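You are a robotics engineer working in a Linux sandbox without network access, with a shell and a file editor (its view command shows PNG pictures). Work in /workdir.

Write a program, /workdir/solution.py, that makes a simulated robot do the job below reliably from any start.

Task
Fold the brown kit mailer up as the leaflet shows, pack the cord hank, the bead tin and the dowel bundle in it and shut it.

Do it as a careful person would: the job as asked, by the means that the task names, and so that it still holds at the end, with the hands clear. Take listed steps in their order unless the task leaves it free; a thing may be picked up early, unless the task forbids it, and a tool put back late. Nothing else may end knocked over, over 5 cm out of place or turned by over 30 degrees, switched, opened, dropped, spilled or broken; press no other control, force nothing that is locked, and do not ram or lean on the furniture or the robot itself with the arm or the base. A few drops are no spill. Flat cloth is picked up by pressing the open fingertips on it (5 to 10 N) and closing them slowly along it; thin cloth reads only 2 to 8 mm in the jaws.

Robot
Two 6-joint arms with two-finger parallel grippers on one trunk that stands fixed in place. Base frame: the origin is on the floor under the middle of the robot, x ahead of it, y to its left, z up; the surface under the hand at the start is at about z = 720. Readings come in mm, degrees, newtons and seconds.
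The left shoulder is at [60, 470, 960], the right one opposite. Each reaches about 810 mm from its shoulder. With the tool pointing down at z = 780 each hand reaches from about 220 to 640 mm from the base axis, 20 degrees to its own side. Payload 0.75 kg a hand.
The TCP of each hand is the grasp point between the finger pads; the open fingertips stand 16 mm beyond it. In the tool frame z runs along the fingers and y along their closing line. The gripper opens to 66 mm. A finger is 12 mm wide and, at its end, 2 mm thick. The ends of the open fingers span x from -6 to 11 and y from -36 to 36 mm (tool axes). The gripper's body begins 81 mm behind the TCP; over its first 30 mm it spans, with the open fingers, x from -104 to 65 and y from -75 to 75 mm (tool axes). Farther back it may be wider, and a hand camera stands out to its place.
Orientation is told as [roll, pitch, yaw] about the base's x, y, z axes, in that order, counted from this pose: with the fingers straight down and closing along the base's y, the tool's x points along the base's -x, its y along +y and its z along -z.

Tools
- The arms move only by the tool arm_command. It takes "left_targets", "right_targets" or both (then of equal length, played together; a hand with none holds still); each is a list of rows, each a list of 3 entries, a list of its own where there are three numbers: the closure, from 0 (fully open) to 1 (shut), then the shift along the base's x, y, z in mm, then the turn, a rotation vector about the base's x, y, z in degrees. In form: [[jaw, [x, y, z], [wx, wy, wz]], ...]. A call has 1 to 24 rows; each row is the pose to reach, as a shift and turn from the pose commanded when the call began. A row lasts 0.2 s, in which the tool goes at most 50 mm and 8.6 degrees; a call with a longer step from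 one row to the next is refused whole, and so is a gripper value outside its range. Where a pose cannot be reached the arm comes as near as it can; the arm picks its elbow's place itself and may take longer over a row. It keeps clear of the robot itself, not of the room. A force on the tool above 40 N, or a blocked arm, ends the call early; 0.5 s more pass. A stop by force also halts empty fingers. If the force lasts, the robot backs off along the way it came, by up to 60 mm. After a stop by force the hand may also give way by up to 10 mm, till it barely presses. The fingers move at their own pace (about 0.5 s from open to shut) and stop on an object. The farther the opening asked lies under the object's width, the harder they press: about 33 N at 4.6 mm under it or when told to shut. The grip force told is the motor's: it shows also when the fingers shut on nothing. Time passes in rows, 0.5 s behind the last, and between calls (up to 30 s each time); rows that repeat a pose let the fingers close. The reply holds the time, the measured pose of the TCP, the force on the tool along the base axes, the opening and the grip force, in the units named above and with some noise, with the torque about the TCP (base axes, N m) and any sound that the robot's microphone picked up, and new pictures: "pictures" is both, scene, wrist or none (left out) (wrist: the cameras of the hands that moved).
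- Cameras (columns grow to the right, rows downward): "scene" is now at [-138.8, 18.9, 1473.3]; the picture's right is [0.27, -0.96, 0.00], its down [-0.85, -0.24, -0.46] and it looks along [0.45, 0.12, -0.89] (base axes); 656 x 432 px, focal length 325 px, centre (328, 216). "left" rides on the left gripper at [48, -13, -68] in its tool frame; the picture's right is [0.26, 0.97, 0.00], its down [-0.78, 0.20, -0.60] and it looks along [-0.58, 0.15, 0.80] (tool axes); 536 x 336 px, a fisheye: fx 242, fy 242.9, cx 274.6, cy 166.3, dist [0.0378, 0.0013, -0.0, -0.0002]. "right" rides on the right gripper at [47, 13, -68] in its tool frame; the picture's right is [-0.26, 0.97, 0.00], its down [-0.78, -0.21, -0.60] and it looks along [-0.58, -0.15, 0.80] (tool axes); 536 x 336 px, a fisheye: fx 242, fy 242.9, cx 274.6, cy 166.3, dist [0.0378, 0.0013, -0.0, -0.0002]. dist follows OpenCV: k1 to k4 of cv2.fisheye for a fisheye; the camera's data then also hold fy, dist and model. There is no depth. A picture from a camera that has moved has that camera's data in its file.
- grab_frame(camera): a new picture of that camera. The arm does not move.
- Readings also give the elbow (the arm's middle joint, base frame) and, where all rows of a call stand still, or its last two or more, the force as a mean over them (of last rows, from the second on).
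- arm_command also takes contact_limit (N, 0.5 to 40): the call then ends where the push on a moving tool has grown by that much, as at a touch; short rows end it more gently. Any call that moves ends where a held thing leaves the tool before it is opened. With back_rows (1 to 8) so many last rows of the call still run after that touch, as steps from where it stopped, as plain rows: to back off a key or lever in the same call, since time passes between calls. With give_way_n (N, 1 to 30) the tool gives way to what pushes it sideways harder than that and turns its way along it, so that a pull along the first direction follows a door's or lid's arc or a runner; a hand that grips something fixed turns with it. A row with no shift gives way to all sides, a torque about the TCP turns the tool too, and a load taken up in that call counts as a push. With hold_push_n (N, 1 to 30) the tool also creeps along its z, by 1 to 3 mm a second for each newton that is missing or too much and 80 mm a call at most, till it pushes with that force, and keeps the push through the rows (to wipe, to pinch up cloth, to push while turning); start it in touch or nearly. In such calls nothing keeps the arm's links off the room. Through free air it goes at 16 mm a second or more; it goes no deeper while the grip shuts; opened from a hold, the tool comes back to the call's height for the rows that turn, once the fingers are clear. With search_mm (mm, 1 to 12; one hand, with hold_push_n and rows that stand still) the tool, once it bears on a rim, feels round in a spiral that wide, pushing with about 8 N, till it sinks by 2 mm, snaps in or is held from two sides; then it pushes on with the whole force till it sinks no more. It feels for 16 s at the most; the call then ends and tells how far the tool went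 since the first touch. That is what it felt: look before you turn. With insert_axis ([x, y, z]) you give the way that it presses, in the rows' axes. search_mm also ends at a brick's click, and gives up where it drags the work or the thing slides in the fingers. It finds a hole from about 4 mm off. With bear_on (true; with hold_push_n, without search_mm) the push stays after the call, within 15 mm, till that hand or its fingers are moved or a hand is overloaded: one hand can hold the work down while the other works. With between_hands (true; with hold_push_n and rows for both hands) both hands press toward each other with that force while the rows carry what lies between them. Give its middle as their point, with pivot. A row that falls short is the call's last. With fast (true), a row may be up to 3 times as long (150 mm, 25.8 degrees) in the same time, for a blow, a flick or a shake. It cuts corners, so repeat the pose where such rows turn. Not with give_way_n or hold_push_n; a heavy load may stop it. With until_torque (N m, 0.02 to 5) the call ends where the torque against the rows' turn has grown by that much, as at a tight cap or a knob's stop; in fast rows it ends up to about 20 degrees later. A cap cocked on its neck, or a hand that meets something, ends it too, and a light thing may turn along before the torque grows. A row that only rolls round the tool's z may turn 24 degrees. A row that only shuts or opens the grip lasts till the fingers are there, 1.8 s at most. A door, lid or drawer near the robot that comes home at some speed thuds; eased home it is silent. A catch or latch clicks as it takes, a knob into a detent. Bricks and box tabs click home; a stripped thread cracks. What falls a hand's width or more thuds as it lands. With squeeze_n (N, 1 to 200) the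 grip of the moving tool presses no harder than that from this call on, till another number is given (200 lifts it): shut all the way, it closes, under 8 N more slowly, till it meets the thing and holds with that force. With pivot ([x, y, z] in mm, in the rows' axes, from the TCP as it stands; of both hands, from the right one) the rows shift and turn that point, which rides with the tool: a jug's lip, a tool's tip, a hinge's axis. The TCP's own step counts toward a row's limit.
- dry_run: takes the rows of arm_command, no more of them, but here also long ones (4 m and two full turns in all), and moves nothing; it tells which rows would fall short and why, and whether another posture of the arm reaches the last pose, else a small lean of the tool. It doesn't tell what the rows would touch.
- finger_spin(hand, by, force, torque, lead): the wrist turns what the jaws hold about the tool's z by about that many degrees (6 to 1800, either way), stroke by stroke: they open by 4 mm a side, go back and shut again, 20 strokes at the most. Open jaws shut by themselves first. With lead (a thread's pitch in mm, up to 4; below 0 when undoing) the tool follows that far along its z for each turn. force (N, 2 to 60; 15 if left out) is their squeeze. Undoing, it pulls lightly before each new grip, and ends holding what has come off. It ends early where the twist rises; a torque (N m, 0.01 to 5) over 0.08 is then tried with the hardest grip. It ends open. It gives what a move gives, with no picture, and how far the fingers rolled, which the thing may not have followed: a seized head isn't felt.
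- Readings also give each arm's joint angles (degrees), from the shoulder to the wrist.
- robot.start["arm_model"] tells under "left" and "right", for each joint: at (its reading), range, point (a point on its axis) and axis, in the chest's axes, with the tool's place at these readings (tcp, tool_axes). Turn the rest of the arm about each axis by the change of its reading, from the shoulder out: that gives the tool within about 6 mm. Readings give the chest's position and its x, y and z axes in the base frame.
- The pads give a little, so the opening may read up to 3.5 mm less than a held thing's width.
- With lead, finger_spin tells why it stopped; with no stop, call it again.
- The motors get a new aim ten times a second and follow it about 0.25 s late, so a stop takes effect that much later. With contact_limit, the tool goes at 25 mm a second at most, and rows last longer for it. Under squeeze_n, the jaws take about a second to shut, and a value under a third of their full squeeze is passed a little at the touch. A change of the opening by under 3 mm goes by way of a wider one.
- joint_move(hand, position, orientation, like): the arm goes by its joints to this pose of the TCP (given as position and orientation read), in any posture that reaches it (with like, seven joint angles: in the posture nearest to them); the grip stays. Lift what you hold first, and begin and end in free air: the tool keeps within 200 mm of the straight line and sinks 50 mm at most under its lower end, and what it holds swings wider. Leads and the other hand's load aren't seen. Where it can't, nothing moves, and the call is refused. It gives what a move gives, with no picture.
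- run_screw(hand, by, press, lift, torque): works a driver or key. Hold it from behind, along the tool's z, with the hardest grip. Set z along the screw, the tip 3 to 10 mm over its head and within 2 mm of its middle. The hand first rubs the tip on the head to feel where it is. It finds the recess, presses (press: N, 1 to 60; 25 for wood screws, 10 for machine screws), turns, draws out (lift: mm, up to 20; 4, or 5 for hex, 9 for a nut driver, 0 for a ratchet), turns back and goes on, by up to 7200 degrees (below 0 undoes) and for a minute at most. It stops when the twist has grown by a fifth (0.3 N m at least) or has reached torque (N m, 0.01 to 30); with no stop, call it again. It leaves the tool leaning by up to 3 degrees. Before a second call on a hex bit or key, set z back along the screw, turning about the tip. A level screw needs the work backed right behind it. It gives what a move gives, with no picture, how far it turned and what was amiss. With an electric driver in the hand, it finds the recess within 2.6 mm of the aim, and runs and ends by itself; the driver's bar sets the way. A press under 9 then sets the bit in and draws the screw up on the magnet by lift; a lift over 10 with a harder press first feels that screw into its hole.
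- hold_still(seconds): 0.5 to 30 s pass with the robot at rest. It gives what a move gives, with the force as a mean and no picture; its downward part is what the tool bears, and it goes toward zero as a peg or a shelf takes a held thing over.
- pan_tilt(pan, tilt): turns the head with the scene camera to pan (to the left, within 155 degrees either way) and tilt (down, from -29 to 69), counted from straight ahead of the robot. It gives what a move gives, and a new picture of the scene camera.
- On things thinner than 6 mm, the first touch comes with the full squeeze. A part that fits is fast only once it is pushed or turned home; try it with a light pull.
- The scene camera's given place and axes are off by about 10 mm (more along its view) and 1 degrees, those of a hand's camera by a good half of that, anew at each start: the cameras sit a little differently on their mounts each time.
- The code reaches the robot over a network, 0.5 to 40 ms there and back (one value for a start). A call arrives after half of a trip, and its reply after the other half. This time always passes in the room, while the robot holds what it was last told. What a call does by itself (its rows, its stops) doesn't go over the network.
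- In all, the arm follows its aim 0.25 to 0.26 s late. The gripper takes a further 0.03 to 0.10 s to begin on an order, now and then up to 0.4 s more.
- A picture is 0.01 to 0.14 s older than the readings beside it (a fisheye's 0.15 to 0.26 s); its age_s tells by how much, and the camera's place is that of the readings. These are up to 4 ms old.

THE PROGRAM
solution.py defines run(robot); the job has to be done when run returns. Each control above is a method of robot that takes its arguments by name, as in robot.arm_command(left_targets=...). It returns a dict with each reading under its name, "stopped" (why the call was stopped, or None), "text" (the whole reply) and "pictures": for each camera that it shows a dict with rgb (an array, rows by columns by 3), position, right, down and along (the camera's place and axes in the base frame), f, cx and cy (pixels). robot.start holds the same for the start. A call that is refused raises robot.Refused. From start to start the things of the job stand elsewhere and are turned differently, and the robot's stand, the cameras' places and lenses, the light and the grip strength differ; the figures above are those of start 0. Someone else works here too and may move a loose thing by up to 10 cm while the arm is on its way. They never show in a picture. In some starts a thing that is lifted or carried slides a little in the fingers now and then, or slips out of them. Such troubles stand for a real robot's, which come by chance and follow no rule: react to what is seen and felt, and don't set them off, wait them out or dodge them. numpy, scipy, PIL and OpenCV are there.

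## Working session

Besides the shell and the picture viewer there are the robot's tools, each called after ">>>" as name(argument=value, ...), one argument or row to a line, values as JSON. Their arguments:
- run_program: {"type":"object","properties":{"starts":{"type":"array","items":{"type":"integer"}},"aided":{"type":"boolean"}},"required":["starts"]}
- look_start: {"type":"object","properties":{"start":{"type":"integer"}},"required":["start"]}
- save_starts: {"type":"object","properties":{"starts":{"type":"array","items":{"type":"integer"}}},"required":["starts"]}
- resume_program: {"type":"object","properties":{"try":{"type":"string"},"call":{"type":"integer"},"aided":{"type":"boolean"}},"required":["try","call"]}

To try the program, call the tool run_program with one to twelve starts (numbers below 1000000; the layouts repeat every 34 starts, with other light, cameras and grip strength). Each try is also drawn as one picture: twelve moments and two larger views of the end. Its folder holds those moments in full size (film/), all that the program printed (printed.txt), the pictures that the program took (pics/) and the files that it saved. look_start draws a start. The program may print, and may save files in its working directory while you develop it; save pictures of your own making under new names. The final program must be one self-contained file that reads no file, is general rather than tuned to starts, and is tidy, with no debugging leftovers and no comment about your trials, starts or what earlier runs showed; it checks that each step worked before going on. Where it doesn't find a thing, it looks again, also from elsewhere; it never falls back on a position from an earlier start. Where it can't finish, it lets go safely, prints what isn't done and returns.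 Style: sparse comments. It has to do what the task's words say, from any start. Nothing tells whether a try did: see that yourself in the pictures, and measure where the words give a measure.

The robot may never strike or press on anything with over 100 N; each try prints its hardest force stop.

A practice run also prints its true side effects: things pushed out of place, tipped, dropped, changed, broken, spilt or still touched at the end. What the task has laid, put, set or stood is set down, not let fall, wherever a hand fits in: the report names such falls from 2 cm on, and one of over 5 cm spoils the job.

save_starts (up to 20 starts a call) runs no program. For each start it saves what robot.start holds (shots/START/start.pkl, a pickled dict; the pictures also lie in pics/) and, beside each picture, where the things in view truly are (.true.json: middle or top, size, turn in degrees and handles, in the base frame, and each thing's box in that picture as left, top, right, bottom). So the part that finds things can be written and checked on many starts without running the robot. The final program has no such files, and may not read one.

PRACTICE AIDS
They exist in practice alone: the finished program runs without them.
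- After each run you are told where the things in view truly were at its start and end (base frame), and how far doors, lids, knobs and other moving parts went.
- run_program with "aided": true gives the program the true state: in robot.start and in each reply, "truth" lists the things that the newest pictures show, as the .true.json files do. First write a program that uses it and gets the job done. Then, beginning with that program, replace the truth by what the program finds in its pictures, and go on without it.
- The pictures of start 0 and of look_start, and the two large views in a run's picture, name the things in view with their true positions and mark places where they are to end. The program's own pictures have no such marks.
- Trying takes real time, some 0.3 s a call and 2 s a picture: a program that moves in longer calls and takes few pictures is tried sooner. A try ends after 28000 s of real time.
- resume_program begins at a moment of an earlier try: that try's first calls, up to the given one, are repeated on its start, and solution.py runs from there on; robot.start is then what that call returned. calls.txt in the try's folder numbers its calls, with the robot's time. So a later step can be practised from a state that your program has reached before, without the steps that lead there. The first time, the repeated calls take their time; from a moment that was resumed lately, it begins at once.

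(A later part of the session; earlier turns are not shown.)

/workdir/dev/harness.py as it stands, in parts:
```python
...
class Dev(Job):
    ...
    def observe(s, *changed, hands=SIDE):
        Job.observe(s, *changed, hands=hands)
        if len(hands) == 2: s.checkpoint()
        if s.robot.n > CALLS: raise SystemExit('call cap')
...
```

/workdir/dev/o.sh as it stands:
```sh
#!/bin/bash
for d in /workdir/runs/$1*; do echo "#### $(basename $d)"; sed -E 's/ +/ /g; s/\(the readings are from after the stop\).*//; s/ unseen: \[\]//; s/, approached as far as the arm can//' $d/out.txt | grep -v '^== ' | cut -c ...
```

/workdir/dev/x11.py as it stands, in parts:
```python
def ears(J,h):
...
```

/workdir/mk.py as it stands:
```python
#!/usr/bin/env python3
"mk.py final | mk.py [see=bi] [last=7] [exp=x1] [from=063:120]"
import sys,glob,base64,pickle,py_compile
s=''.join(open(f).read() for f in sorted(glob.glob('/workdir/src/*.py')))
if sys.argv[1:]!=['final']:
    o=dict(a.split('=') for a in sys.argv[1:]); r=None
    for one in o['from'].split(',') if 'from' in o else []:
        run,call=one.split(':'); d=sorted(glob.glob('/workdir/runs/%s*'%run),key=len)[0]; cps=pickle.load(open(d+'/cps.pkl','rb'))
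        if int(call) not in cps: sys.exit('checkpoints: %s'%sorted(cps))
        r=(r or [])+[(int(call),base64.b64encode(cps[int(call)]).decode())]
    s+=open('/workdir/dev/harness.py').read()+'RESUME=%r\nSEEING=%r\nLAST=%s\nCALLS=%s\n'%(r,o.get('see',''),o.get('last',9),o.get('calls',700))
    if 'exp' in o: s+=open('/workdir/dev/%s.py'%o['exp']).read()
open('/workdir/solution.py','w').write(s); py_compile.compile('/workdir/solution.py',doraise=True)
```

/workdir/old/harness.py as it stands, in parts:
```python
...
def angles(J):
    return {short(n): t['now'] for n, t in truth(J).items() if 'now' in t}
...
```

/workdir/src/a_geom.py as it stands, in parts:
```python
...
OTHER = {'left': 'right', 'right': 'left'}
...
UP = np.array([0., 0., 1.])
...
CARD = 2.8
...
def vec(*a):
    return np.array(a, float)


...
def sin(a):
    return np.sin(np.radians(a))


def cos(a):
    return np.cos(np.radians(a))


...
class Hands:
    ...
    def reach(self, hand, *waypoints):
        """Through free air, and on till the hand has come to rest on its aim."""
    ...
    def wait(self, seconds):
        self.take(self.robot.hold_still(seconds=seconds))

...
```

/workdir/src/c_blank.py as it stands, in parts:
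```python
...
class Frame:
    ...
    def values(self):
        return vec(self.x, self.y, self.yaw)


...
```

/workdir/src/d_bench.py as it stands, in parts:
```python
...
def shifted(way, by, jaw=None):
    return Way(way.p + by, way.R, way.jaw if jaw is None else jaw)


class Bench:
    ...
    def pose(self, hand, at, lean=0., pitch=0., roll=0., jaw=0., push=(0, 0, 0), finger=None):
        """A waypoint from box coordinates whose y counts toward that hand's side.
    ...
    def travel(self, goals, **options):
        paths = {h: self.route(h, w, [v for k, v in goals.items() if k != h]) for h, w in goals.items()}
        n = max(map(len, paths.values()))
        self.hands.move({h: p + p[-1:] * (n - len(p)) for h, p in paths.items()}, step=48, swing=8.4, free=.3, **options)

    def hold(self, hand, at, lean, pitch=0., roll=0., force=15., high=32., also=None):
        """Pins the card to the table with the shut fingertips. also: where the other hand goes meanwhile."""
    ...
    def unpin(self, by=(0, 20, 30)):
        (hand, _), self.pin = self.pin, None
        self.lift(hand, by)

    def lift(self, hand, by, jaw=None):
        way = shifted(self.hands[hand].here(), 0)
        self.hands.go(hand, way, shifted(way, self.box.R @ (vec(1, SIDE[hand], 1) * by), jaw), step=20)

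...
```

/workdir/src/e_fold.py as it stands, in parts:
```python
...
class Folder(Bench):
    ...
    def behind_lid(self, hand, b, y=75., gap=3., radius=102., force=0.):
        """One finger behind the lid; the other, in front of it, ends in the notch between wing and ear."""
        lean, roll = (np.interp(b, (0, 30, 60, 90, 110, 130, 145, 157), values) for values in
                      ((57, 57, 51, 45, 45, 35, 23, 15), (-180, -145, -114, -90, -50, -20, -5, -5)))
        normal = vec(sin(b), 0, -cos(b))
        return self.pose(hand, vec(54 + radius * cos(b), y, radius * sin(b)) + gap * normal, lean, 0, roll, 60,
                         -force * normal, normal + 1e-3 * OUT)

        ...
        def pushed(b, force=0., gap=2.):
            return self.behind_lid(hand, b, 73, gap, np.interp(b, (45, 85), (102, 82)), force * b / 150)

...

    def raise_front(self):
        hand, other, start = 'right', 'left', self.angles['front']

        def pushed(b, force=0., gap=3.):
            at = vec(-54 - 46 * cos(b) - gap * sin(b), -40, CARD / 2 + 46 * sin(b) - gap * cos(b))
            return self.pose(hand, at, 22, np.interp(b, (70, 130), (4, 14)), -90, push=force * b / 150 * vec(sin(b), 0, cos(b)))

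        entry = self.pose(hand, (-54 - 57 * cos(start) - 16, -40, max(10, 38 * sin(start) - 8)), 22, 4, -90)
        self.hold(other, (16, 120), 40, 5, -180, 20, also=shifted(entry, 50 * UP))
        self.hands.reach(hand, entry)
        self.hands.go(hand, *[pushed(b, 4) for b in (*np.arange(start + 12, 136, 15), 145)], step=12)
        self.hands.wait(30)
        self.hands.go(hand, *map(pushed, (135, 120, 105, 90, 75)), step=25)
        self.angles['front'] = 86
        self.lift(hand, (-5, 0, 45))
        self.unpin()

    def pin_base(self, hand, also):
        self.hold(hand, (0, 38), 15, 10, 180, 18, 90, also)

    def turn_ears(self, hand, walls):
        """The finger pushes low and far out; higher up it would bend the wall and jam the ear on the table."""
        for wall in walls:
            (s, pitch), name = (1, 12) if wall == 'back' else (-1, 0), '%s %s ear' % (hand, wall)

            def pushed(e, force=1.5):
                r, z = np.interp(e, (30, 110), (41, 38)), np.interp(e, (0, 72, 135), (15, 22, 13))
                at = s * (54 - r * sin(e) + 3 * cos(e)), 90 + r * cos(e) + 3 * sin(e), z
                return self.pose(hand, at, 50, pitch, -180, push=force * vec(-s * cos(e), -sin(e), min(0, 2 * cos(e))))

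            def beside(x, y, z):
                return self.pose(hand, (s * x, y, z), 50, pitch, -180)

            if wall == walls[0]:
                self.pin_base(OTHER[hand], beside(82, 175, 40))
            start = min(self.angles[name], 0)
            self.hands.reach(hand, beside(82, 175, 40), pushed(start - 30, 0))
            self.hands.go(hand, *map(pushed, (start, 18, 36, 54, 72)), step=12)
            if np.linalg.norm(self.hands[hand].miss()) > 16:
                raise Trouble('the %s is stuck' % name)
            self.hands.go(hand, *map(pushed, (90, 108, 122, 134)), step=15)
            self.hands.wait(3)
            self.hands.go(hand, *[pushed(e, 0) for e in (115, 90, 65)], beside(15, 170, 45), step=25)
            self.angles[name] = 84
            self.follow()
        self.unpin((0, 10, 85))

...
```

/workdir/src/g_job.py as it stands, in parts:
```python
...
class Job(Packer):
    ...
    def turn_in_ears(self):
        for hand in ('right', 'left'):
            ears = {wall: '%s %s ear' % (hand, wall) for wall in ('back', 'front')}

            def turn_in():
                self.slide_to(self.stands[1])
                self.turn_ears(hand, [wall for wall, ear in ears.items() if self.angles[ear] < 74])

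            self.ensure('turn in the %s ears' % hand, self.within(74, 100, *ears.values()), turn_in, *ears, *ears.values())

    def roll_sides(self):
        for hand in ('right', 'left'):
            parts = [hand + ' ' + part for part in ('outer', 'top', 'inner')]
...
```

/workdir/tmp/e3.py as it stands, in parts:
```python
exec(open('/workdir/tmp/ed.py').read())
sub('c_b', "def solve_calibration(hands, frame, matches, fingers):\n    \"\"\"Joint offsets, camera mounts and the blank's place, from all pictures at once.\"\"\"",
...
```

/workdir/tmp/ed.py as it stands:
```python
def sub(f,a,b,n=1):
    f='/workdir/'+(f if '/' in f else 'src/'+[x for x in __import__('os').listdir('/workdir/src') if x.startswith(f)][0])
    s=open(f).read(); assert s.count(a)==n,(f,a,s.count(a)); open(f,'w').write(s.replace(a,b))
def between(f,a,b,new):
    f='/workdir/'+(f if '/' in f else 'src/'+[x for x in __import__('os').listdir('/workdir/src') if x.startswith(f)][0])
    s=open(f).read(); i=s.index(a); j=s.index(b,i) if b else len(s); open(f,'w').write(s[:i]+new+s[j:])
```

```bash
cd /workdir; dev/o.sh 073 170; python3 dev/lg.py 073 88 200 'B|F|Lid|.FE|.BE' | grep 'raise_back\|raise_front\|main' | cut -c1-190; dev/o.sh 074;  python3 dev/lg.py 074 184 260 'B|F|Lid|.BE' | grep 'main' | cut -c1-190
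```

```text
#### 073_start7
108 true [400.5 -20.1 0.6] B=84 Lid=1 lBE=-6 rBE=-6 rW=-2
131 true [401.5 -22.1 0.6] F=47 rFE=19
150 true [403.5 -21.1 1.6] F=87 lFE=-8 rFE=-2
93 raise_back:939 R(131 -61 59.0)e(-0 -1 -1)f(-9 -5 5)g60 box 398 -24 722 0/0 B=32
94 raise_back:940 R(16 -81 74.6)e(33 20 39)f(7 3 -4)g60 box 397 -24 722 -1/0 B=95 lFE=1 Lid=4
95 raise_back:940 R(-13 -98 39.9)e(3 2 5)f(-3 -5 9)g60 box 397 -24 721 -1/0 lBE=-4 lFE=1 rBE=-4
96 raise_back:941 L(-5 157 1.5)e(0 2 -2)f(2 -3 21)g0 R(-16 -98 35.9)e(0 3 1)f(-1 -2 6)g60 box 397 -24 721 -1/0 lBE=-18 lFE=1 rBE=-18
97 raise_back:942 R(46 -72 83.1)e(1 -1 -1)f(-8 -4 3)g60 box 397 -24 722 -1/0 B=85 lBE=-6 lFE=1 Lid=2 rBE=-6
98 raise_back:947 R(54 -104 112.7)e(1 -0 -2)f(8 3 -6)g50 box 397 -23 722 -1/0 lBE=-6 lFE=1 Lid=2 rBE=-6
99 raise_back:948 R(61 -103 114.5)e(-2 1 -1)f(-9 -2 3)g2 box 398 -23 723 0/1 lBE=-6 lFE=1 Lid=5 rBE=-6
100 raise_back:949 R(57 -165 151.5)e(1 -1 1)f(10 3 -6)g40 box 398 -23 722 0/0 B=84 lBE=-6 lFE=1 rBE=-6
103 main:1598 L(-26 19 58.7)e(-4 -1 -1)f(-4 6 5)g0 R(56 -166 151.8)e(-1 -1 1)f(8 2 -6)g40 box 398 -23 722 0/0 B=84 lBE=-6 lFE=1 rBE=-6
104 main:1598 L(-25 19 58.9)e(-3 -1 -1)f(-3 4 4)g0 R(55 -166 152.8)e(-2 -1 2)f(6 2 -5)g40 box 398 -23 722 0/0 B=84 lBE=-6 lFE=1 rBE=-6
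105 main:1598 L(-24 18 57.7)e(-2 -2 -2)f(-1 2 2)g0 R(55 -166 155.5)e(-2 -2 5)f(3 1 -3)g40 box 398 -23 722 0/0 B=84 lBE=-6 lFE=1 rBE=-6
122 main:1600 R(-89 -134 27.6)e(-1 -3 0)f(-3 -2 5)g56 box 398 -23 721 0/0 B=84 lBE=-6 lFE=1 rFE=12
123 main:1600 R(-88 -131 26.0)e(0 -1 -1)f(-3 -3 4)g56 box 398 -23 721 0/0 B=84 lBE=-6 lFE=1 rFE=12
124 main:1600 R(-88 -105 15.5)e(-0 2 -1)f(-1 -1 -0)g2 box 398 -23 721 0/0 B=84 lBE=-6 lFE=1 rFE=42
125 main:1600 R(-36 -112 31.5)e(4 -3 -3)f(-11 -4 -1)g3 box 403 -21 723 3/1 B=84 F=86 lBE=-6 lFE=1 rBE=-6 rFE=27
126 main:1600 L(-18 22 3.0)e(4 2 -0)f(0 2 21)g0 R(-35 -113 31.6)e(5 -4 -3)f(-9 -3 -1)g3 box 403 -20 723 3/1 B=84 F=87 lBE=-6 lFE=1 rBE=-6 rFE=26
127 main:1600 R(-83 -146 56.5)e(-2 0 -1)f(4 3 -9)g30 box 398 -24 721 0/0 B=82 F=47 lBE=-6 lFE=1 rFE=19
137 raise_front:991 R(-111 39 18.9)e(-2 -1 -1)f(-3 -5 4)g0 box 398 -25 721 0/0 B=82 F=47 lBE=-6 lFE=1 rFE=19
138 raise_front:991 R(-109 41 19.6)e(-0 1 -0)f(-4 -7 4)g0 box 398 -25 721 0/0 B=82 F=47 lBE=-6 lFE=1 rFE=19
139 raise_front:992 R(-24 42 32.1)e(-6 2 2)f(-15 -15 16)g0 box 400 -24 721 1/0 B=82 F=139 lBE=-6 lFE=-4 rFE=-1
140 raise_front:993 L(18 121 1.7)e(2 1 -1)f(2 -2 23)g0 R(-21 42 28.5)e(-3 2 -2)f(-8 -6 8)g0 box 401 -24 721 1/0 B=82 F=145 lBE=-6 lFE=-21 rFE=-21
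141 raise_front:994 R(-69 40 44.8)e(-1 -0 -0)f(5 7 -6)g0 box 401 -24 721 1/0 B=82 F=87 lBE=-6 lFE=-8 rFE=-2
142 raise_front:996 R(-75 40 89.8)e(-1 -0 -0)f(2 5 -7)g0 box 401 -24 721 1/0 B=82 F=87 lBE=-6 lFE=-8 rFE=-2
144 main:1601 L(17 139 32.6)e(1 -1 -0)f(6 -5 -8)g0 R(-75 40 90.8)e(-1 -0 1)f(3 5 -5)g0 box 401 -24 722 1/0 B=82 F=87 lBE=-6 lFE=-8 rFE=-2
145 main:1601 L(16 139 34.0)e(0 -1 1)f(5 -4 -6)g0 R(-74 41 93.5)e(-1 1 3)f(3 4 -4)g0 box 401 -24 722 1/0 B=82 F=87 lBE=-6 lFE=-8 rFE=-2
146 main:1601 L(16 139 36.9)e(0 -1 4)f(2 -2 -4)g0 R(-74 42 98.1)e(-0 2 8)f(1 2 -2)g0 box 401 -24 722 1/0 B=82 F=87 lBE=-6 lFE=-8 rFE=-2
#### 074_start7
190 main:1606 R(60 -68 79.0)e(-1 2 -1)f(-7 -4 4)g60 box 406 -20 725 2/2 B=78 F=88 lBE=78 Lid=13 rBE=78
191 main:1608 R(25 -72 81.2)e(-1 1 -1)f(10 4 -7)g60 box 405 -20 725 2/2 B=86 F=88 lBE=78 Lid=13 rBE=78
192 main:1608 L(-16 22 6.9)e(6 2 4)f(2 -0 27)g0 R(25 -72 81.3)e(-1 1 -1)f(10 4 -6)g60 box 405 -20 726 2/3 B=86 F=88 lBE=78 Lid=13 rBE=78
193 main:1609 R(53 -70 81.2)e(0 -1 -0)f(-8 -4 3)g60 box 405 -20 726 2/3 B=83 F=88 lBE=78 Lid=13 rBE=78
194 main:1609 L(-15 23 6.5)e(7 3 4)f(2 1 28)g0 R(55 -70 81.1)e(2 -0 -0)f(-6 -2 3)g60 box 404 -20 727 2/3 B=83 F=90 lBE=78 Lid=13 rBE=78
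195 main:1608 R(15 -82 73.8)e(1 -2 -0)f(9 5 -5)g60 box 402 -21 727 0/3 B=92 F=90 lBE=78 Lid=14 rBE=78
196 main:1608 L(-15 23 6.5)e(7 3 4)f(2 1 28)g0 R(14 -82 74.0)e(1 -2 0)f(9 4 -6)g60 box 402 -21 727 0/3 B=92 F=90 lBE=78 Lid=14 rBE=78
197 main:1609 R(53 -71 81.1)e(0 -1 -0)f(-9 -3 4)g60 box 401 -21 727 0/3 B=84 F=90 lBE=78 Lid=14 rBE=78
198 main:1609 L(-14 23 6.3)e(8 3 3)f(2 0 27)g0 R(54 -70 80.1)e(1 -1 -1)f(-4 -2 3)g60 box 401 -21 727 0/3 B=84 F=91 lBE=78 Lid=14 rBE=78
199 main:1608 R(12 -80 74.1)e(-1 0 0)f(9 5 -7)g60 box 400 -21 726 0/3 B=92 F=91 lBE=78 Lid=14 rBE=78
200 main:1608 L(-15 23 6.0)e(7 3 3)f(2 1 27)g0 R(12 -79 77.2)e(-2 2 3)f(5 2 -4)g60 box 399 -21 726 0/3 B=91 F=92 lBE=77 Lid=14 rBE=78
201 main:1609 R(53 -71 81.7)e(0 -1 0)f(-7 -4 4)g60 box 399 -21 726 0/3 B=84 F=92 lBE=77 Lid=14 rBE=78
202 main:1609 L(-15 23 6.0)e(7 3 3)f(1 1 27)g0 R(54 -71 81.2)e(1 -1 -0)f(-6 -2 3)g60 box 398 -21 726 0/3 B=83 F=92 lBE=77 Lid=14 rBE=78
203 main:1608 R(9 -85 69.0)e(1 -1 1)f(10 3 -6)g60 box 396 -22 725 -1/2 B=92 F=92 lBE=77 Lid=16 rBE=78
204 main:1608 L(-16 22 6.2)e(6 2 3)f(1 1 27)g0 R(7 -84 71.8)e(-1 1 4)f(5 2 -4)g60 box 394 -22 725 -2/2 B=91 F=92 lBE=77 Lid=16 rBE=78
205 main:1609 R(53 -70 81.4)e(0 -1 -0)f(-9 -3 3)g60 box 394 -22 725 -3/2 B=84 F=92 lBE=77 Lid=16 rBE=78
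206 main:1609 L(-16 22 6.2)e(6 2 3)f(1 1 27)g0 R(55 -70 81.1)e(2 -1 -0)f(-6 -2 3)g60 box 393 -22 725 -3/2 B=83 F=92 lBE=77 Lid=16 rBE=78sed: can't read /workdir/runs/074_start7/out.txt: No such file or directory
tail: cannot open '/workdir/runs/074_start7/out.txt' for reading: No such file or directory
```

```bash
cd /workdir; python3 - <<'E'
exec(open('/workdir/tmp/ed.py').read())
between('e',"    def raise_front(self):","    def pin_base(",'''    def before_front(self, hand, b, y, force=0., gap=3.):
        at = vec(-54 - 46 * cos(b) - gap * sin(b), y, CARD / 2 + 46 * sin(b) - gap * cos(b))
        return self.pose(hand, at, 22, np.interp(b, (70, 130), (4, 14)), -90, push=force * b / 150 * vec(sin(b), 0, cos(b)))

    def raise_front(self):
        hand, other, start = 'right', 'left', self.angles['front']
        entry = self.pose(hand, (-54 - 57 * cos(start) - 16, -40, max(10, 38 * sin(start) - 8)), 22, 4, -90)
        self.hold(other, (16, 120), 40, 5, -180, 20, also=shifted(entry, 50 * UP))
        self.hands.reach(hand, entry)
        self.hands.go(hand, *[self.before_front(hand, b, -40, 4) for b in (*np.arange(start + 12, 136, 15), 145)], step=12)
        self.hands.wait(30)
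        self.hands.go(hand, *[self.before_front(hand, b, -40) for b in (135, 120, 105, 90, 75)], step=25)
        self.angles['front'] = 86
        self.lift(hand, (-5, 0, 45))
        self.unpin()

    def square_walls(self, hand):
        """A wall stays a few degrees toward where it was last pushed. Leaning out, its ears would stop the side walls."""
        go = self.hands.go
        self.pin_base(OTHER[hand], self.behind_lid(hand, 76, 175, 18))
        go(hand, self.behind_lid(hand, 76, 73, 18, 82), free=.4)
        go(hand, *[self.behind_lid(hand, b, 73, 2, 82, force) for b, force in ((80, 0), (93, 1))], step=8, rest=4)
        go(hand, self.behind_lid(hand, 78, 73, 14, 82), self.behind_lid(hand, 78, 175, 14), step=25)
        self.travel({hand: shifted(self.before_front(hand, 78, 55, 0, 14), 45 * UP)})
        self.hands.reach(hand, self.before_front(hand, 78, 55, 0, 14))
        go(hand, self.before_front(hand, 92, 55, 2), step=6, rest=4)
        go(hand, self.before_front(hand, 78, 55, 0, 10), shifted(self.before_front(hand, 78, 55, 0, 14), 45 * UP), step=20)
        self.angles.update(front=87, back=85)
        self.unpin((0, 10, 85))

''')
sub('e',"""            def pushed(e, force=1.5):
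                r, z = np.interp(e, (30, 110), (41, 38)), np.interp(e, (0, 72, 135), (15, 22, 13))
""","""            def pushed(e, force=1.5):
                r, z = np.interp(e, (30, 110), (41, 38)), np.interp(e, (0, 72, 135), (15, 22, 13)) if force else 15
""")
sub('e',"""map(pushed, (90, 108, 122, 134)), step=15)
            self.hands.wait(3)""","""map(pushed, (90, 108, 122, 137 + 4 * s)), step=15)
            self.hands.wait(10)""")
sub('g',"""turn_in, *ears, *ears.values())
""","""turn_in, *ears, *ears.values())
        self.square_walls('left')
        self.observe('front', 'back')
""")
E
python3 dev/dry.py 7 30 2>&1 | cut -c1-900; ./mk.py last=4 calls=245
```

```text
7 314 calls 797 s cpu 8: park dowe [ 448 -257   89]>[ 450 -290    0]; park cord [456 221 -76]>[460 260   0]; crease_side hands 17; roll_over hands 13; put hands 16
30 306 calls 808 s cpu 7: park dowe [ 479 -193  166]>[ 510 -230   90]; crease_side hands 17; roll_over hands 13; put hands 16
```

>>> run_program(
  starts=[7,30,11,0],
  aided=true,
)

```text
start 7: the program ran to its end; ended at 594 s after 246 calls; force stops 0; side effects: none; picture: runs/075_start7/film.png
truly, at the start (base frame, mm): brown kit mailer middle [307.0, -37.0, 721.0], turned -80.0 degrees; cord hank middle [456.0, 221.0, 730.0], turned -76.0 degrees; brown kit mailer inside top [311.0, -36.0, 723.0], turned -80.0 degrees; bead tin middle [360.0, 311.0, 730.0], turned 70.0 degrees; dowel bundle middle [448.0, -257.0, 728.0], turned 89.0 degrees; brown kit mailer right outer wall middle [328.0, -157.0, 721.0], turned to -0.0 degrees (shut 90.0, open 0.0); brown kit mailer right wall top middle [334.0, -189.0, 721.0], turned to 0.0 degrees (shut 90.0, open 0.0); brown kit mailer right back ear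 middle [407.0, -134.0, 721.0], turned to 0.0 degrees (shut 90.0, open 0.0); brown kit mailer right front ear middle [246.0, -163.0, 721.0], turned to -0.0 degrees (shut 90.0, open 0.0); brown kit mailer right inner wall middle [339.0, -220.0, 721.0], turned to 0.0 degrees (shut 90.0, open 0.0); brown kit mailer back wall middle [388.0, -22.0, 721.0], turned to -0.0 degrees (shut 90.0, open 0.0); brown kit mailer front wall middle [225.0, -51.0, 721.0], turned to 0.0 degrees (shut 90.0, open 0.0); brown kit mailer right lid wing middle [487.0, -109.0, 721.0], turned to 0.0 degrees (shut 90.0, open 0.0); brown kit mailer lid middle [469.0, -8.0, 721.0], turned to -0.0 degrees (shut 90.0, open 0.0); brown kit mailer left wall top middle [280.0, 116.0, 721.0], turned to 0.0 degrees (shut 90.0, open 0.0); brown kit mailer left inner wall middle [274.0, 147.0, 721.0], turned to 0.0 degrees (shut 90.0, open 0.0)
truly, at the end (base frame, mm): brown kit mailer middle [419.0, -4.0, 721.0], turned -96.0 degrees; cord hank middle [454.0, 253.0, 730.0], turned 1.0 degrees; brown kit mailer inside top [423.0, -5.0, 723.0], turned -96.0 degrees; bead tin middle [360.0, 311.0, 730.0], turned 70.0 degrees; dowel bundle middle [445.0, -269.0, 728.0], turned -3.0 degrees; brown kit mailer right inner wall middle [407.0, -110.0, 790.0], turned to 41.3 degrees (shut 90.0, open 0.0); brown kit mailer right wall top middle [405.0, -133.0, 770.0], turned to 51.9 degrees (shut 90.0, open 0.0); brown kit mailer right lid wing middle [475.0, -114.0, 832.0], turned to -2.5 degrees (shut 90.0, open 0.0); brown kit mailer left front ear middle [395.0, 90.0, 751.0], turned to 87.2 degrees (shut 90.0, open 0.0); brown kit mailer right front ear middle [376.0, -93.0, 751.0], turned to 82.9 degrees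 (shut 90.0, open 0.0); brown kit mailer left lid wing middle [495.0, 91.0, 832.0], turned to 0.4 degrees (shut 90.0, open 0.0); brown kit mailer right outer wall middle [407.0, -116.0, 744.0], turned to 50.1 degrees (shut 90.0, open 0.0); brown kit mailer front wall middle [362.0, 2.0, 750.0], turned to 84.0 degrees (shut 90.0, open 0.0); brown kit mailer right back ear middle [443.0, -99.0, 752.0], turned to 85.4 degrees (shut 90.0, open 0.0); brown kit mailer left back ear middle [462.0, 83.0, 752.0], turned to 86.4 degrees (shut 90.0, open 0.0); brown kit mailer tuck flap middle [492.0, -12.0, 909.0], turned to 0.1 degrees (shut 90.0, open 0.0)
truly, parts that move: brown kit mailer right outer wall turns from 90 (shut) to 0 (open) degrees: -0 at the start, -0 to 90.5 on the way, 50.1 at the end; brown kit mailer right wall top turns from 90 (shut) to 0 (open) degrees: 0 at the start, -0.6 to 94.3 on the way, 51.9 at the end; brown kit mailer right back ear turns from 90 (shut) to 0 (open) degrees: 0 at the start, -18.3 to 144 on the way, 85.4 at the end; brown kit mailer right front ear turns from 90 (shut) to 0 (open) degrees: -0 at the start, -20.7 to 139.6 on the way, 82.9 at the end; brown kit mailer right inner wall turns from 90 (shut) to 0 (open) degrees: 0 at the start, 0 to 72.9 on the way, 41.3 at the end; brown kit mailer back wall turns from 90 (shut) to 0 (open) degrees: -0 at the start, -0 to 93.5 on the way, 83.2 at the end; brown kit mailer front wall turns from 90 (shut) to 0 (open) degrees: 0 at the start, 0 to 145.1 on the way, 84 at the end; brown kit mailer right lid wing turns from 90 (shut) to 0 (open) degrees: 0 at the start, -17.7 to 40.7 on the way, -2.5 at the end

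start 30: the program ran to its end; ended at 612 s after 246 calls; force stops 0; side effects: none; picture: runs/075_start30/film.png
truly, at the start (base frame, mm): brown kit mailer middle [300.0, 156.0, 721.0], turned -123.0 degrees; cord hank middle [501.0, 425.0, 730.0], turned 30.0 degrees; brown kit mailer inside top [303.0, 154.0, 723.0], turned -123.0 degrees; bead tin middle [509.0, 316.0, 730.0], turned -41.0 degrees; dowel bundle middle [479.0, -193.0, 728.0], turned 166.0 degrees; yellow cord peg middle [327.0, 467.0, 730.0], turned -90.0 degrees; green cord peg middle [492.0, 518.0, 730.0], turned -90.0 degrees; green swag cord middle [422.0, 560.0, 725.0]; brown kit mailer left inner wall middle [402.0, 313.0, 721.0], turned to 0.0 degrees (shut 90.0, open 0.0); brown kit mailer left wall top middle [384.0, 286.0, 721.0], turned to 0.0 degrees (shut 90.0, open 0.0); yellow cord peg middle [327.0, 603.0, 730.0], turned -90.0 degrees; brown kit mailer left front ear middle [294.0, 296.0, 721.0], turned to -0.0 degrees (shut 90.0, open 0.0); yellow swag cord middle [239.0, 535.0, 724.0]; brown kit mailer left outer wall middle [367.0, 259.0, 721.0], turned to -0.0 degrees (shut 90.0, open 0.0); green cord peg middle [492.0, 602.0, 730.0], turned -90.0 degrees; brown kit mailer right back ear middle [307.0, 17.0, 721.0], turned to 0.0 degrees (shut 90.0, open 0.0)
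truly, at the end (base frame, mm): brown kit mailer middle [411.0, 40.0, 721.0], turned -90.0 degrees; cord hank middle [501.0, 425.0, 730.0], turned 30.0 degrees; brown kit mailer inside top [415.0, 40.0, 723.0], turned -90.0 degrees; bead tin middle [509.0, 316.0, 730.0], turned -41.0 degrees; dowel bundle middle [515.0, -210.0, 728.0], turned 88.0 degrees; brown kit mailer right inner wall middle [412.0, -69.0, 790.0], turned to 63.3 degrees (shut 90.0, open 0.0); brown kit mailer right wall top middle [412.0, -91.0, 770.0], turned to 28.4 degrees (shut 90.0, open 0.0); brown kit mailer left front ear middle [373.0, 133.0, 754.0], turned to 82.3 degrees (shut 90.0, open 0.0); brown kit mailer left lid wing middle [478.0, 143.0, 832.0], turned to 0.6 degrees (shut 90.0, open 0.0); brown kit mailer right lid wing middle [481.0, -63.0, 832.0], turned to -1.8 degrees (shut 90.0, open 0.0); brown kit mailer right front ear middle [374.0, -55.0, 754.0], turned to 78.0 degrees (shut 90.0, open 0.0); brown kit mailer right outer wall middle [412.0, -72.0, 744.0], turned to 50.7 degrees (shut 90.0, open 0.0); brown kit mailer left back ear middle [445.0, 132.0, 752.0], turned to 85.6 degrees (shut 90.0, open 0.0); brown kit mailer left outer wall middle [410.0, 162.0, 722.0], turned to 0.8 degrees (shut 90.0, open 0.0); brown kit mailer tuck flap middle [488.0, 40.0, 908.0], turned to 0.1 degrees (shut 90.0, open 0.0); brown kit mailer left wall top middle [410.0, 195.0, 722.0], turned to 0.2 degrees (shut 90.0, open 0.0)
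truly, parts that move: brown kit mailer left inner wall turns from 90 (shut) to 0 (open) degrees: 0 at the start, 0 to 0.5 on the way, -0 at the end; brown kit mailer left wall top turns from 90 (shut) to 0 (open) degrees: 0 at the start, -0.4 to 2.1 on the way, 0.2 at the end; brown kit mailer left front ear turns from 90 (shut) to 0 (open) degrees: -0 at the start, -1.4 to 139.2 on the way, 82.3 at the end; brown kit mailer left outer wall turns from 90 (shut) to 0 (open) degrees: -0 at the start, -0.4 to 1.5 on the way, 0.8 at the end; brown kit mailer right back ear turns from 90 (shut) to 0 (open) degrees: 0 at the start, -17.5 to 148.5 on the way, 88.2 at the end; brown kit mailer left back ear turns from 90 (shut) to 0 (open) degrees: 0 at the start, -17.5 to 144.7 on the way, 85.6 at the end; brown kit mailer front wall turns from 90 (shut) to 0 (open) degrees: 0 at the start, 0 to 133.2 on the way, 76.6 at the end; brown kit mailer back wall turns from 90 (shut) to 0 (open) degrees: -0 at the start, -0 to 92.5 on the way, 82.7 at the end

start 11: the program ran to its end; ended at 627 s after 259 calls; force stops 0; side effects: none; picture: runs/075_start11/film.png
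truly, at the start (base frame, mm): brown kit mailer middle [282.0, 123.0, 721.0], turned -98.0 degrees; cord hank middle [538.0, 281.0, 730.0], turned -85.0 degrees; brown kit mailer inside top [286.0, 123.0, 723.0], turned -98.0 degrees; bead tin middle [443.0, 304.0, 730.0], turned -135.0 degrees; dowel bundle middle [408.0, -199.0, 728.0], turned 103.0 degrees; brown kit mailer right inner wall middle [257.0, -62.0, 721.0], turned to 0.0 degrees (shut 90.0, open 0.0); brown kit mailer right wall top middle [262.0, -30.0, 721.0], turned to 0.0 degrees (shut 90.0, open 0.0); brown kit mailer right outer wall middle [266.0, 2.0, 721.0], turned to -0.0 degrees (shut 90.0, open 0.0); brown kit mailer right back ear middle [348.0, 0.0, 721.0], turned to 0.0 degrees (shut 90.0, open 0.0); brown kit mailer right front ear middle [186.0, 21.0, 721.0], turned to -0.0 degrees (shut 90.0, open 0.0); brown kit mailer right lid wing middle [432.0, -1.0, 721.0], turned to 0.0 degrees (shut 90.0, open 0.0); brown kit mailer back wall middle [364.0, 112.0, 721.0], turned to -0.0 degrees (shut 90.0, open 0.0); yellow cord peg middle [327.0, 417.0, 730.0], turned -90.0 degrees; brown kit mailer front wall middle [200.0, 134.0, 721.0], turned to 0.0 degrees (shut 90.0, open 0.0); green cord peg middle [492.0, 468.0, 730.0], turned -90.0 degrees; green swag cord middle [422.0, 510.0, 725.0]
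truly, at the end (base frame, mm): brown kit mailer middle [424.0, 64.0, 721.0], turned -93.0 degrees; cord hank middle [538.0, 281.0, 730.0], turned -85.0 degrees; brown kit mailer inside top [428.0, 64.0, 723.0], turned -93.0 degrees; bead tin middle [443.0, 304.0, 730.0], turned -135.0 degrees; dowel bundle middle [414.0, -220.0, 728.0], turned -180.0 degrees; brown kit mailer right inner wall middle [418.0, -38.0, 787.0], turned to 45.3 degrees (shut 90.0, open 0.0); brown kit mailer right wall top middle [417.0, -64.0, 771.0], turned to 54.3 degrees (shut 90.0, open 0.0); brown kit mailer left front ear middle [395.0, 158.0, 752.0], turned to 84.6 degrees (shut 90.0, open 0.0); brown kit mailer left lid wing middle [498.0, 163.0, 832.0], turned to 0.4 degrees (shut 90.0, open 0.0); brown kit mailer right lid wing middle [487.0, -43.0, 832.0], turned to -1.5 degrees (shut 90.0, open 0.0); brown kit mailer right front ear middle [385.0, -26.0, 752.0], turned to 83.9 degrees (shut 90.0, open 0.0); brown kit mailer right outer wall middle [418.0, -47.0, 744.0], turned to 51.8 degrees (shut 90.0, open 0.0); brown kit mailer left back ear middle [463.0, 153.0, 752.0], turned to 86.3 degrees (shut 90.0, open 0.0); brown kit mailer front wall middle [367.0, 67.0, 750.0], turned to 83.4 degrees (shut 90.0, open 0.0); brown kit mailer left outer wall middle [431.0, 186.0, 722.0], turned to 0.8 degrees (shut 90.0, open 0.0); brown kit mailer tuck flap middle [502.0, 60.0, 908.0], turned to 0.1 degrees (shut 90.0, open 0.0)
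truly, parts that move: brown kit mailer right inner wall turns from 90 (shut) to 0 (open) degrees: 0 at the start, 0 to 79.2 on the way, 45.3 at the end; brown kit mailer right wall top turns from 90 (shut) to 0 (open) degrees: 0 at the start, -0.5 to 92.3 on the way, 54.3 at the end; brown kit mailer right outer wall turns from 90 (shut) to 0 (open) degrees: -0 at the start, -1.6 to 91.1 on the way, 51.8 at the end; brown kit mailer right back ear turns from 90 (shut) to 0 (open) degrees: 0 at the start, -16.9 to 147.7 on the way, 87.4 at the end; brown kit mailer right front ear turns from 90 (shut) to 0 (open) degrees: -0 at the start, -19 to 141.3 on the way, 83.9 at the end; brown kit mailer right lid wing turns from 90 (shut) to 0 (open) degrees: 0 at the start, -11.4 to 29.1 on the way, -1.5 at the end; brown kit mailer back wall turns from 90 (shut) to 0 (open) degrees: -0 at the start, -0 to 94.8 on the way, 82.6 at the end; brown kit mailer front wall turns from 90 (shut) to 0 (open) degrees: 0 at the start, 0 to 144.4 on the way, 83.4 at the end

start 0: the program ran to its end; ended at 590 s after 251 calls; force stops 0; side effects: none; picture: runs/075_start0/film.png
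truly, at the start (base frame, mm): brown kit mailer middle [267.0, 48.0, 721.0], turned -91.0 degrees; cord hank middle [363.0, 245.0, 730.0], turned 143.0 degrees; brown kit mailer inside top [271.0, 48.0, 723.0], turned -91.0 degrees; bead tin middle [518.0, 270.0, 730.0], turned -143.0 degrees; dowel bundle middle [355.0, -247.0, 728.0], turned 6.0 degrees; brown kit mailer right lid wing middle [430.0, -59.0, 721.0], turned to 0.0 degrees (shut 90.0, open 0.0); brown kit mailer right back ear middle [347.0, -68.0, 721.0], turned to 0.0 degrees (shut 90.0, open 0.0); brown kit mailer right wall top middle [264.0, -107.0, 721.0], turned to 0.0 degrees (shut 90.0, open 0.0); brown kit mailer right inner wall middle [263.0, -139.0, 721.0], turned to 0.0 degrees (shut 90.0, open 0.0); brown kit mailer right outer wall middle [265.0, -75.0, 721.0], turned to -0.0 degrees (shut 90.0, open 0.0); brown kit mailer lid middle [432.0, 44.0, 721.0], turned to -0.0 degrees (shut 90.0, open 0.0); brown kit mailer back wall middle [351.0, 46.0, 721.0], turned to -0.0 degrees (shut 90.0, open 0.0); brown kit mailer tuck flap middle [510.0, 43.0, 721.0], turned to -0.0 degrees (shut 90.0, open 0.0); yellow cord peg middle [327.0, 367.0, 730.0], turned -90.0 degrees; brown kit mailer right front ear middle [183.0, -64.0, 721.0], turned to -0.0 degrees (shut 90.0, open 0.0); brown kit mailer left inner wall middle [271.0, 234.0, 721.0], turned to 0.0 degrees (shut 90.0, open 0.0)
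truly, at the end (base frame, mm): brown kit mailer middle [404.0, 47.0, 721.0], turned -91.0 degrees; cord hank middle [357.0, 300.0, 730.0], turned -179.0 degrees; brown kit mailer inside top [408.0, 47.0, 723.0], turned -91.0 degrees; bead tin middle [518.0, 270.0, 730.0], turned -143.0 degrees; dowel bundle middle [354.0, -215.0, 728.0], turned 5.0 degrees; brown kit mailer right inner wall middle [401.0, -57.0, 790.0], turned to 38.5 degrees (shut 90.0, open 0.0); brown kit mailer right wall top middle [400.0, -81.0, 770.0], turned to 54.9 degrees (shut 90.0, open 0.0); brown kit mailer left front ear middle [372.0, 141.0, 752.0], turned to 82.3 degrees (shut 90.0, open 0.0); brown kit mailer left lid wing middle [472.0, 149.0, 832.0], turned to 0.4 degrees (shut 90.0, open 0.0); brown kit mailer right lid wing middle [469.0, -57.0, 832.0], turned to -3.2 degrees (shut 90.0, open 0.0); brown kit mailer right front ear middle [368.0, -43.0, 752.0], turned to 85.9 degrees (shut 90.0, open 0.0); brown kit mailer right outer wall middle [401.0, -64.0, 744.0], turned to 51.1 degrees (shut 90.0, open 0.0); brown kit mailer left back ear middle [439.0, 138.0, 752.0], turned to 86.3 degrees (shut 90.0, open 0.0); brown kit mailer tuck flap middle [478.0, 46.0, 909.0], turned to 0.1 degrees (shut 90.0, open 0.0); brown kit mailer front wall middle [346.0, 49.0, 750.0], turned to 83.6 degrees (shut 90.0, open 0.0); brown kit mailer left outer wall middle [407.0, 170.0, 722.0], turned to 0.8 degrees (shut 90.0, open 0.0)
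truly, parts that move: brown kit mailer right lid wing turns from 90 (shut) to 0 (open) degrees: 0 at the start, -24.4 to 54.1 on the way, -3.2 at the end; brown kit mailer right back ear turns from 90 (shut) to 0 (open) degrees: 0 at the start, -19.9 to 147.1 on the way, 87.4 at the end; brown kit mailer right wall top turns from 90 (shut) to 0 (open) degrees: 0 at the start, -0.5 to 93.4 on the way, 54.9 at the end; brown kit mailer right inner wall turns from 90 (shut) to 0 (open) degrees: 0 at the start, 0 to 69.4 on the way, 38.5 at the end; brown kit mailer right outer wall turns from 90 (shut) to 0 (open) degrees: -0 at the start, -1.2 to 90.9 on the way, 51.1 at the end; brown kit mailer lid turns from 90 (shut) to 0 (open) degrees: -0 at the start, -0.2 to 8.7 on the way, 0.1 at the end; brown kit mailer back wall turns from 90 (shut) to 0 (open) degrees: -0 at the start, -0 to 96.2 on the way, 83.6 at the end; brown kit mailer tuck flap turns from 90 (shut) to 0 (open) degrees: -0 at the start, -0 to 0.2 on the way, 0.1 at the end
```

```bash
cd /workdir; dev/o.sh 075 170 | grep -v ' place \|calibrated'
```

```text
#### 075_start0
 39 true [301.8 23.9 -0.3]
PRINT lift the lid: a flap slid off the right fingertip
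 53 true [302.8 22.9 -0.3] B=-0 Lid=0 rW=7
 78 true [303.8 22.9 0.7] B=31 Lid=9 rW=24
 88 true [398.8 21.9 -0.3]
104 true [398.8 21.9 -0.3] B=84 Lid=6 lBE=-8 rBE=-8 rW=-4 unseen: ['B']
127 true [399.8 22.9 0.7] F=48 Lid=0 rFE=22
142 true [401.8 22.9 1.7] F=83 lFE=-1 rFE=1
164 true [400.8 23.9 0.7] F=80 B=78 rFE=86 rBE=87
185 true [401.8 23.9 0.7] F=81 B=74 lFE=82 lBE=86
200 true [401.8 22.9 0.7] F=84 B=85
216 true [402.8 23.9 0.7] rO=0 rT=0 rI=19
232 true [402.8 23.9 0.7] rO=47 rT=48 rI=21
251 true [412.8 45.9 -1.3] rO=51 rT=55 rI=38
GAVE UP call cap
#### 075_start11
 40 true [311.4 26.6 -1.3]
 65 true [312.4 25.6 -0.3] B=34 Lid=8 rW=12
 75 true [399.4 21.6 -0.3]
 91 true [399.4 21.6 -0.3] B=83 Lid=5 lBE=-6 rBE=-6 rW=-2
114 true [402.4 22.6 1.7] F=48 Lid=0 rFE=20
131 true [404.4 22.6 2.7] F=86 lFE=-6 rFE=-2
153 true [405.4 22.6 2.7] F=83 B=78 rFE=84 rBE=88
174 true [405.4 22.6 2.7] F=84 B=74 lFE=85 lBE=87
189 true [406.4 21.6 1.7] F=86 B=84
206 true [406.4 21.6 1.7] rO=0 rT=-0 rI=16
222 true [406.4 21.6 1.7] rO=49 rT=50 rI=19
242 true [419.4 42.6 -1.3] rO=51 rT=54 rI=39
259 true [429.4 63.6 -4.3] rO=52 rT=54 rI=45
GAVE UP call cap
#### 075_start30
 41 true [303.7 48.3 -5.7]
 51 true [306.7 21.3 -0.7]
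 76 true [308.7 19.3 -0.7] B=33 Lid=8 rW=14
 86 true [398.7 22.3 0.3]
102 true [399.7 23.3 0.3] B=83 Lid=6 lBE=-6 rBE=-6 rW=-2
125 true [400.7 22.3 1.3] F=37 Lid=0 rFE=24
141 true [402.7 23.3 2.3] F=79 lFE=-1 rFE=10
161 true [401.7 24.3 2.3] F=74 B=79 rFE=78 rBE=88
182 true [402.7 25.3 2.3] F=76 B=72 lFE=83 lBE=86
197 true [401.7 24.3 2.3] F=79 B=85
213 true [402.7 24.3 2.3] rO=0 rT=2 rI=21
228 true [403.7 23.3 2.3] F=76 rO=48 rT=14 rI=41
246 true [410.7 40.3 0.3] rO=51 rT=28 rI=63
GAVE UP call cap
#### 075_start7
 50 true [311.8 -21.2 1.5]
 76 true [313.8 -22.2 2.5] B=33 Lid=8 rW=18
 86 true [399.8 -21.2 0.5]
102 true [399.8 -20.2 0.5] B=83 Lid=6 lBE=-7 rBE=-7 rW=-3
124 true [398.8 -19.2 0.5] F=47 Lid=0 rFE=21
139 true [401.8 -18.2 1.5] F=87 lFE=-8 rFE=-2
161 true [401.8 -18.2 1.5] F=83 B=80 rFE=83 rBE=85
179 true [400.8 -20.2 1.5] F=83 B=79 lFE=87 lBE=86
194 true [401.8 -20.2 1.5] F=87 B=86
211 true [401.8 -18.2 1.5] rO=0 rT=0 rI=20
227 true [401.8 -18.2 1.5] rO=47 rT=51 rI=41
246 true [422.8 -0.2 -5.5] rO=50 rT=52 rI=41
GAVE UP call cap
```

```bash
cd /workdir; for s in 7 11; do python3 dev/lg.py 075_start$s 220 245 'rO|rT|rI|B|F|rFE|rBE' | grep 'crease_side\|roll_over\|unpin' | cut -c1-200; echo; done; python3 dev/lg.py 075_start30 112 140 'F|.FE' | grep 'raise_\|lift_front' | cut -c1-200
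```

```text
220 crease_side:1063 R(-5 -104 117.6)e(-5 2 -5)f(-0 -2 -5)g60 box 398 -22 721 1/0 B=86 F=86 rBE=85 rFE=84 rI=37 rO=58 rT=9
221 crease_side:1065 R(-2 -30 81.8)e(-2 6 7)f(-6 -2 17)g58 box 398 -22 721 1/0 B=85 F=85 rBE=90 rFE=90 rI=43 rO=90 rT=68
222 crease_side:1066 L(-1 37 2.5)e(-1 -0 -1)f(3 -4 19)g0 R(-2 -30 79.0)e(-2 5 4)f(-5 -2 14)g58 box 398 -22 721 1/0 B=85 F=85 rBE=89 rFE=89 rI=41 rO=88 rT=94
223 crease_side:1067 R(-4 -150 91.0)e(-4 -2 -5)f(1 1 2)g60 box 398 -22 721 1/0 B=85 F=85 rBE=85 rFE=83 rI=41 rO=47 rT=51
224 unpin:734 L(1 49 88.2)e(1 1 0)f(8 -11 -6)g0 box 398 -22 721 1/0 F=85 rBE=85 rFE=83 rI=41 rO=47 rT=51
232 roll_over:1086 R(-3 -125 49.2)e(-3 -1 -2)f(-5 -3 5)g61 box 398 -22 721 1/0 B=85 F=85 rBE=85 rFE=83 rI=41 rO=47 rT=51
233 roll_over:1086 R(-1 -124 50.2)e(-1 0 -1)f(-3 -1 -1)g61 box 398 -22 721 1/0 B=85 F=85 rBE=85 rFE=83 rI=41 rO=47 rT=51
234 roll_over:1087 R(-2 -78 73.2)e(-2 1 0)f(-7 -8 8)g61 box 398 -22 721 1/0 B=85 F=84 rBE=91 rFE=91 rI=41 rO=90 rT=51
235 roll_over:1089 R(-2 -91 48.1)e(-2 -2 -5)f(0 -1 12)g22 box 398 -21 721 1/0 B=84 F=84 rBE=89 rFE=89 rI=47 rO=87 rT=82
236 unpin:734 L(-1 39 50.4)e(-0 2 -3)f(1 -2 -6)g0 box 398 -21 722 1/0 B=84 F=84 rBE=89 rFE=89 rI=47 rO=87 rT=84
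237 roll_over:1093 L(-6 -52 90.7)e(0 -1 0)f(1 -1 4)g0 box 398 -21 721 1/0 B=84 F=84 rBE=89 rFE=89 rI=47 rO=87 rT=84
238 roll_over:1094 L(-7 -79 22.2)e(-1 3 0)f(-13 26 11)g0 box 399 -28 725 4/2 B=84 F=84 rBE=89 rFE=89 rI=73 rO=89 rT=91
239 roll_over:1097 R(2 -99 45.9)e(2 -10 -7)f(-1 -6 20)g23 box 399 -29 725 4/2 B=84 F=84 rBE=89 rFE=89 rI=73 rO=89 rT=90
240 roll_over:1097 R(2 -100 45.5)e(2 -10 -7)f(-2 -5 25)g23 box 398 -30 725 5/3 B=84 F=84 rBE=89 rFE=89 rI=73 rO=89 rT=90
241 roll_over:1097 R(2 -100 45.4)e(2 -11 -7)f(-2 -5 29)g23 box 398 -30 726 5/3 B=84 F=84 rBE=89 rFE=89 rI=73 rO=89 rT=90
242 roll_over:1099 L(-3 -34 99.8)e(3 2 1)f(7 -10 -5)g0 box 398 -30 726 5/3 B=84 F=84 rBE=89 rFE=89 rI=73 rO=89 rT=91
243 roll_over:1100 R(2 -169 78.9)e(2 0 -2)f(6 2 -8)g60 box 419 -4 721 -6/0 B=83 F=84 rBE=85 rFE=83 rI=41 rO=50 rT=52

227 roll_over:1086 R(-1 -123 48.8)e(-1 1 -3)f(-6 -5 5)g60 box 401 22 721 3/0 B=84 F=85 rBE=88 rFE=84 rI=21 rO=53 rT=62
228 roll_over:1086 R(-1 -124 48.8)e(-1 0 -3)f(-1 1 -6)g60 box 401 22 721 3/0 B=84 F=85 rBE=88 rFE=84 rI=21 rO=53 rT=61
229 roll_over:1086 R(0 -124 50.4)e(0 0 -1)f(-0 0 -8)g60 box 401 22 721 3/0 B=84 F=85 rBE=88 rFE=84 rI=21 rO=54 rT=58
230 roll_over:1087 R(-2 -81 73.3)e(-2 -1 0)f(-10 -11 7)g60 box 401 22 721 3/0 B=84 F=84 rBE=94 rFE=94 rI=19 rO=91 rT=50
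231 roll_over:1089 R(-3 -92 48.3)e(-3 -3 -5)f(5 2 7)g22 box 402 22 721 3/0 B=84 F=84 rBE=89 rFE=89 rI=20 rO=90 rT=89
232 unpin:734 L(0 38 52.8)e(0 0 -0)f(4 -5 -7)g0 box 402 22 721 3/0 B=84 F=84 rBE=90 rFE=90 rI=23 rO=90 rT=91
233 roll_over:1093 L(-6 -51 90.3)e(0 -0 -0)f(1 -1 3)g0 box 402 22 721 3/0 B=84 F=84 rBE=90 rFE=89 rI=23 rO=90 rT=91
234 roll_over:1094 L(-3 -80 24.7)e(3 3 3)f(-10 23 12)g0 box 404 14 722 6/0 B=84 F=84 rBE=89 rFE=89 rI=70 rO=89 rT=92
235 roll_over:1097 R(3 -102 44.6)e(3 -13 -8)f(-2 -7 18)g23 box 404 13 725 7/2 B=84 F=84 rBE=89 rFE=89 rI=70 rO=89 rT=92
236 roll_over:1097 R(3 -103 44.0)e(3 -13 -9)f(1 -5 22)g23 box 404 13 726 7/3 B=84 F=84 rBE=89 rFE=89 rI=70 rO=89 rT=92
237 roll_over:1097 R(3 -103 43.9)e(3 -13 -9)f(2 -5 28)g23 box 404 13 726 7/3 B=84 F=84 rBE=89 rFE=89 rI=70 rO=89 rT=92
238 roll_over:1099 L(-6 -35 97.5)e(-0 0 -1)f(6 -9 -6)g0 box 403 13 726 7/3 B=84 F=84 rBE=89 rFE=89 rI=70 rO=89 rT=92
239 roll_over:1100 R(1 -168 80.8)e(1 1 0)f(8 4 -8)g61 box 414 43 721 0/0 B=83 F=84 rBE=88 rFE=84 rI=39 rO=51 rT=54

117 raise_walls:1413 R(-88 -132 26.3)e(-0 -2 -1)f(-4 -3 6)g56 box 400 23 721 0/0 lFE=1 rFE=18
118 raise_walls:1413 R(-87 -107 15.4)e(1 -0 -1)f(-1 -1 -0)g2 box 400 22 721 0/0 lFE=1 rFE=41
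119 raise_walls:1413 R(-43 -110 30.1)e(-3 -0 -4)f(-13 -7 -0)g8 box 403 23 722 2/0 F=68 lFE=1 rFE=46
120 raise_walls:1413 L(-19 19 3.9)e(3 -1 1)f(-2 3 25)g0 R(-41 -109 29.8)e(-1 -0 -5)f(-13 -6 -0)g8 box 403 24 722 2/0 F=68 lFE=1 rFE=46
121 raise_walls:1413 R(-81 -144 55.7)e(0 2 -2)f(4 4 -9)g30 box 401 22 721 1/0 F=37 lFE=1 rFE=24
131 raise_front:990 R(-114 40 13.0)e(2 0 -2)f(-5 -9 4)g0 box 401 22 721 1/0 F=37 lFE=1 rFE=24
132 raise_front:990 R(-116 40 13.4)e(-0 -0 -2)f(7 12 -6)g0 box 401 22 721 1/0 F=37 lFE=1 rFE=24
133 raise_front:991 R(-44 53 33.7)e(-26 13 3)f(-14 -12 12)g0 box 401 22 726 1/2 F=116 rFE=24
134 raise_front:992 L(17 121 2.9)e(1 1 -0)f(5 -5 19)g0 R(-34 49 27.8)e(-16 9 -2)f(-8 -3 4)g0 box 403 22 722 2/0 F=133 lFE=-1 rFE=2
135 raise_front:993 R(-71 41 44.8)e(-2 1 -0)f(8 13 -8)g0 box 403 22 722 2/0 F=82 lFE=-1 rFE=10
136 raise_front:995 R(-74 39 90.5)e(-0 -1 0)f(7 12 -4)g0 box 403 23 722 2/0 F=79 lFE=-1 rFE=10
```

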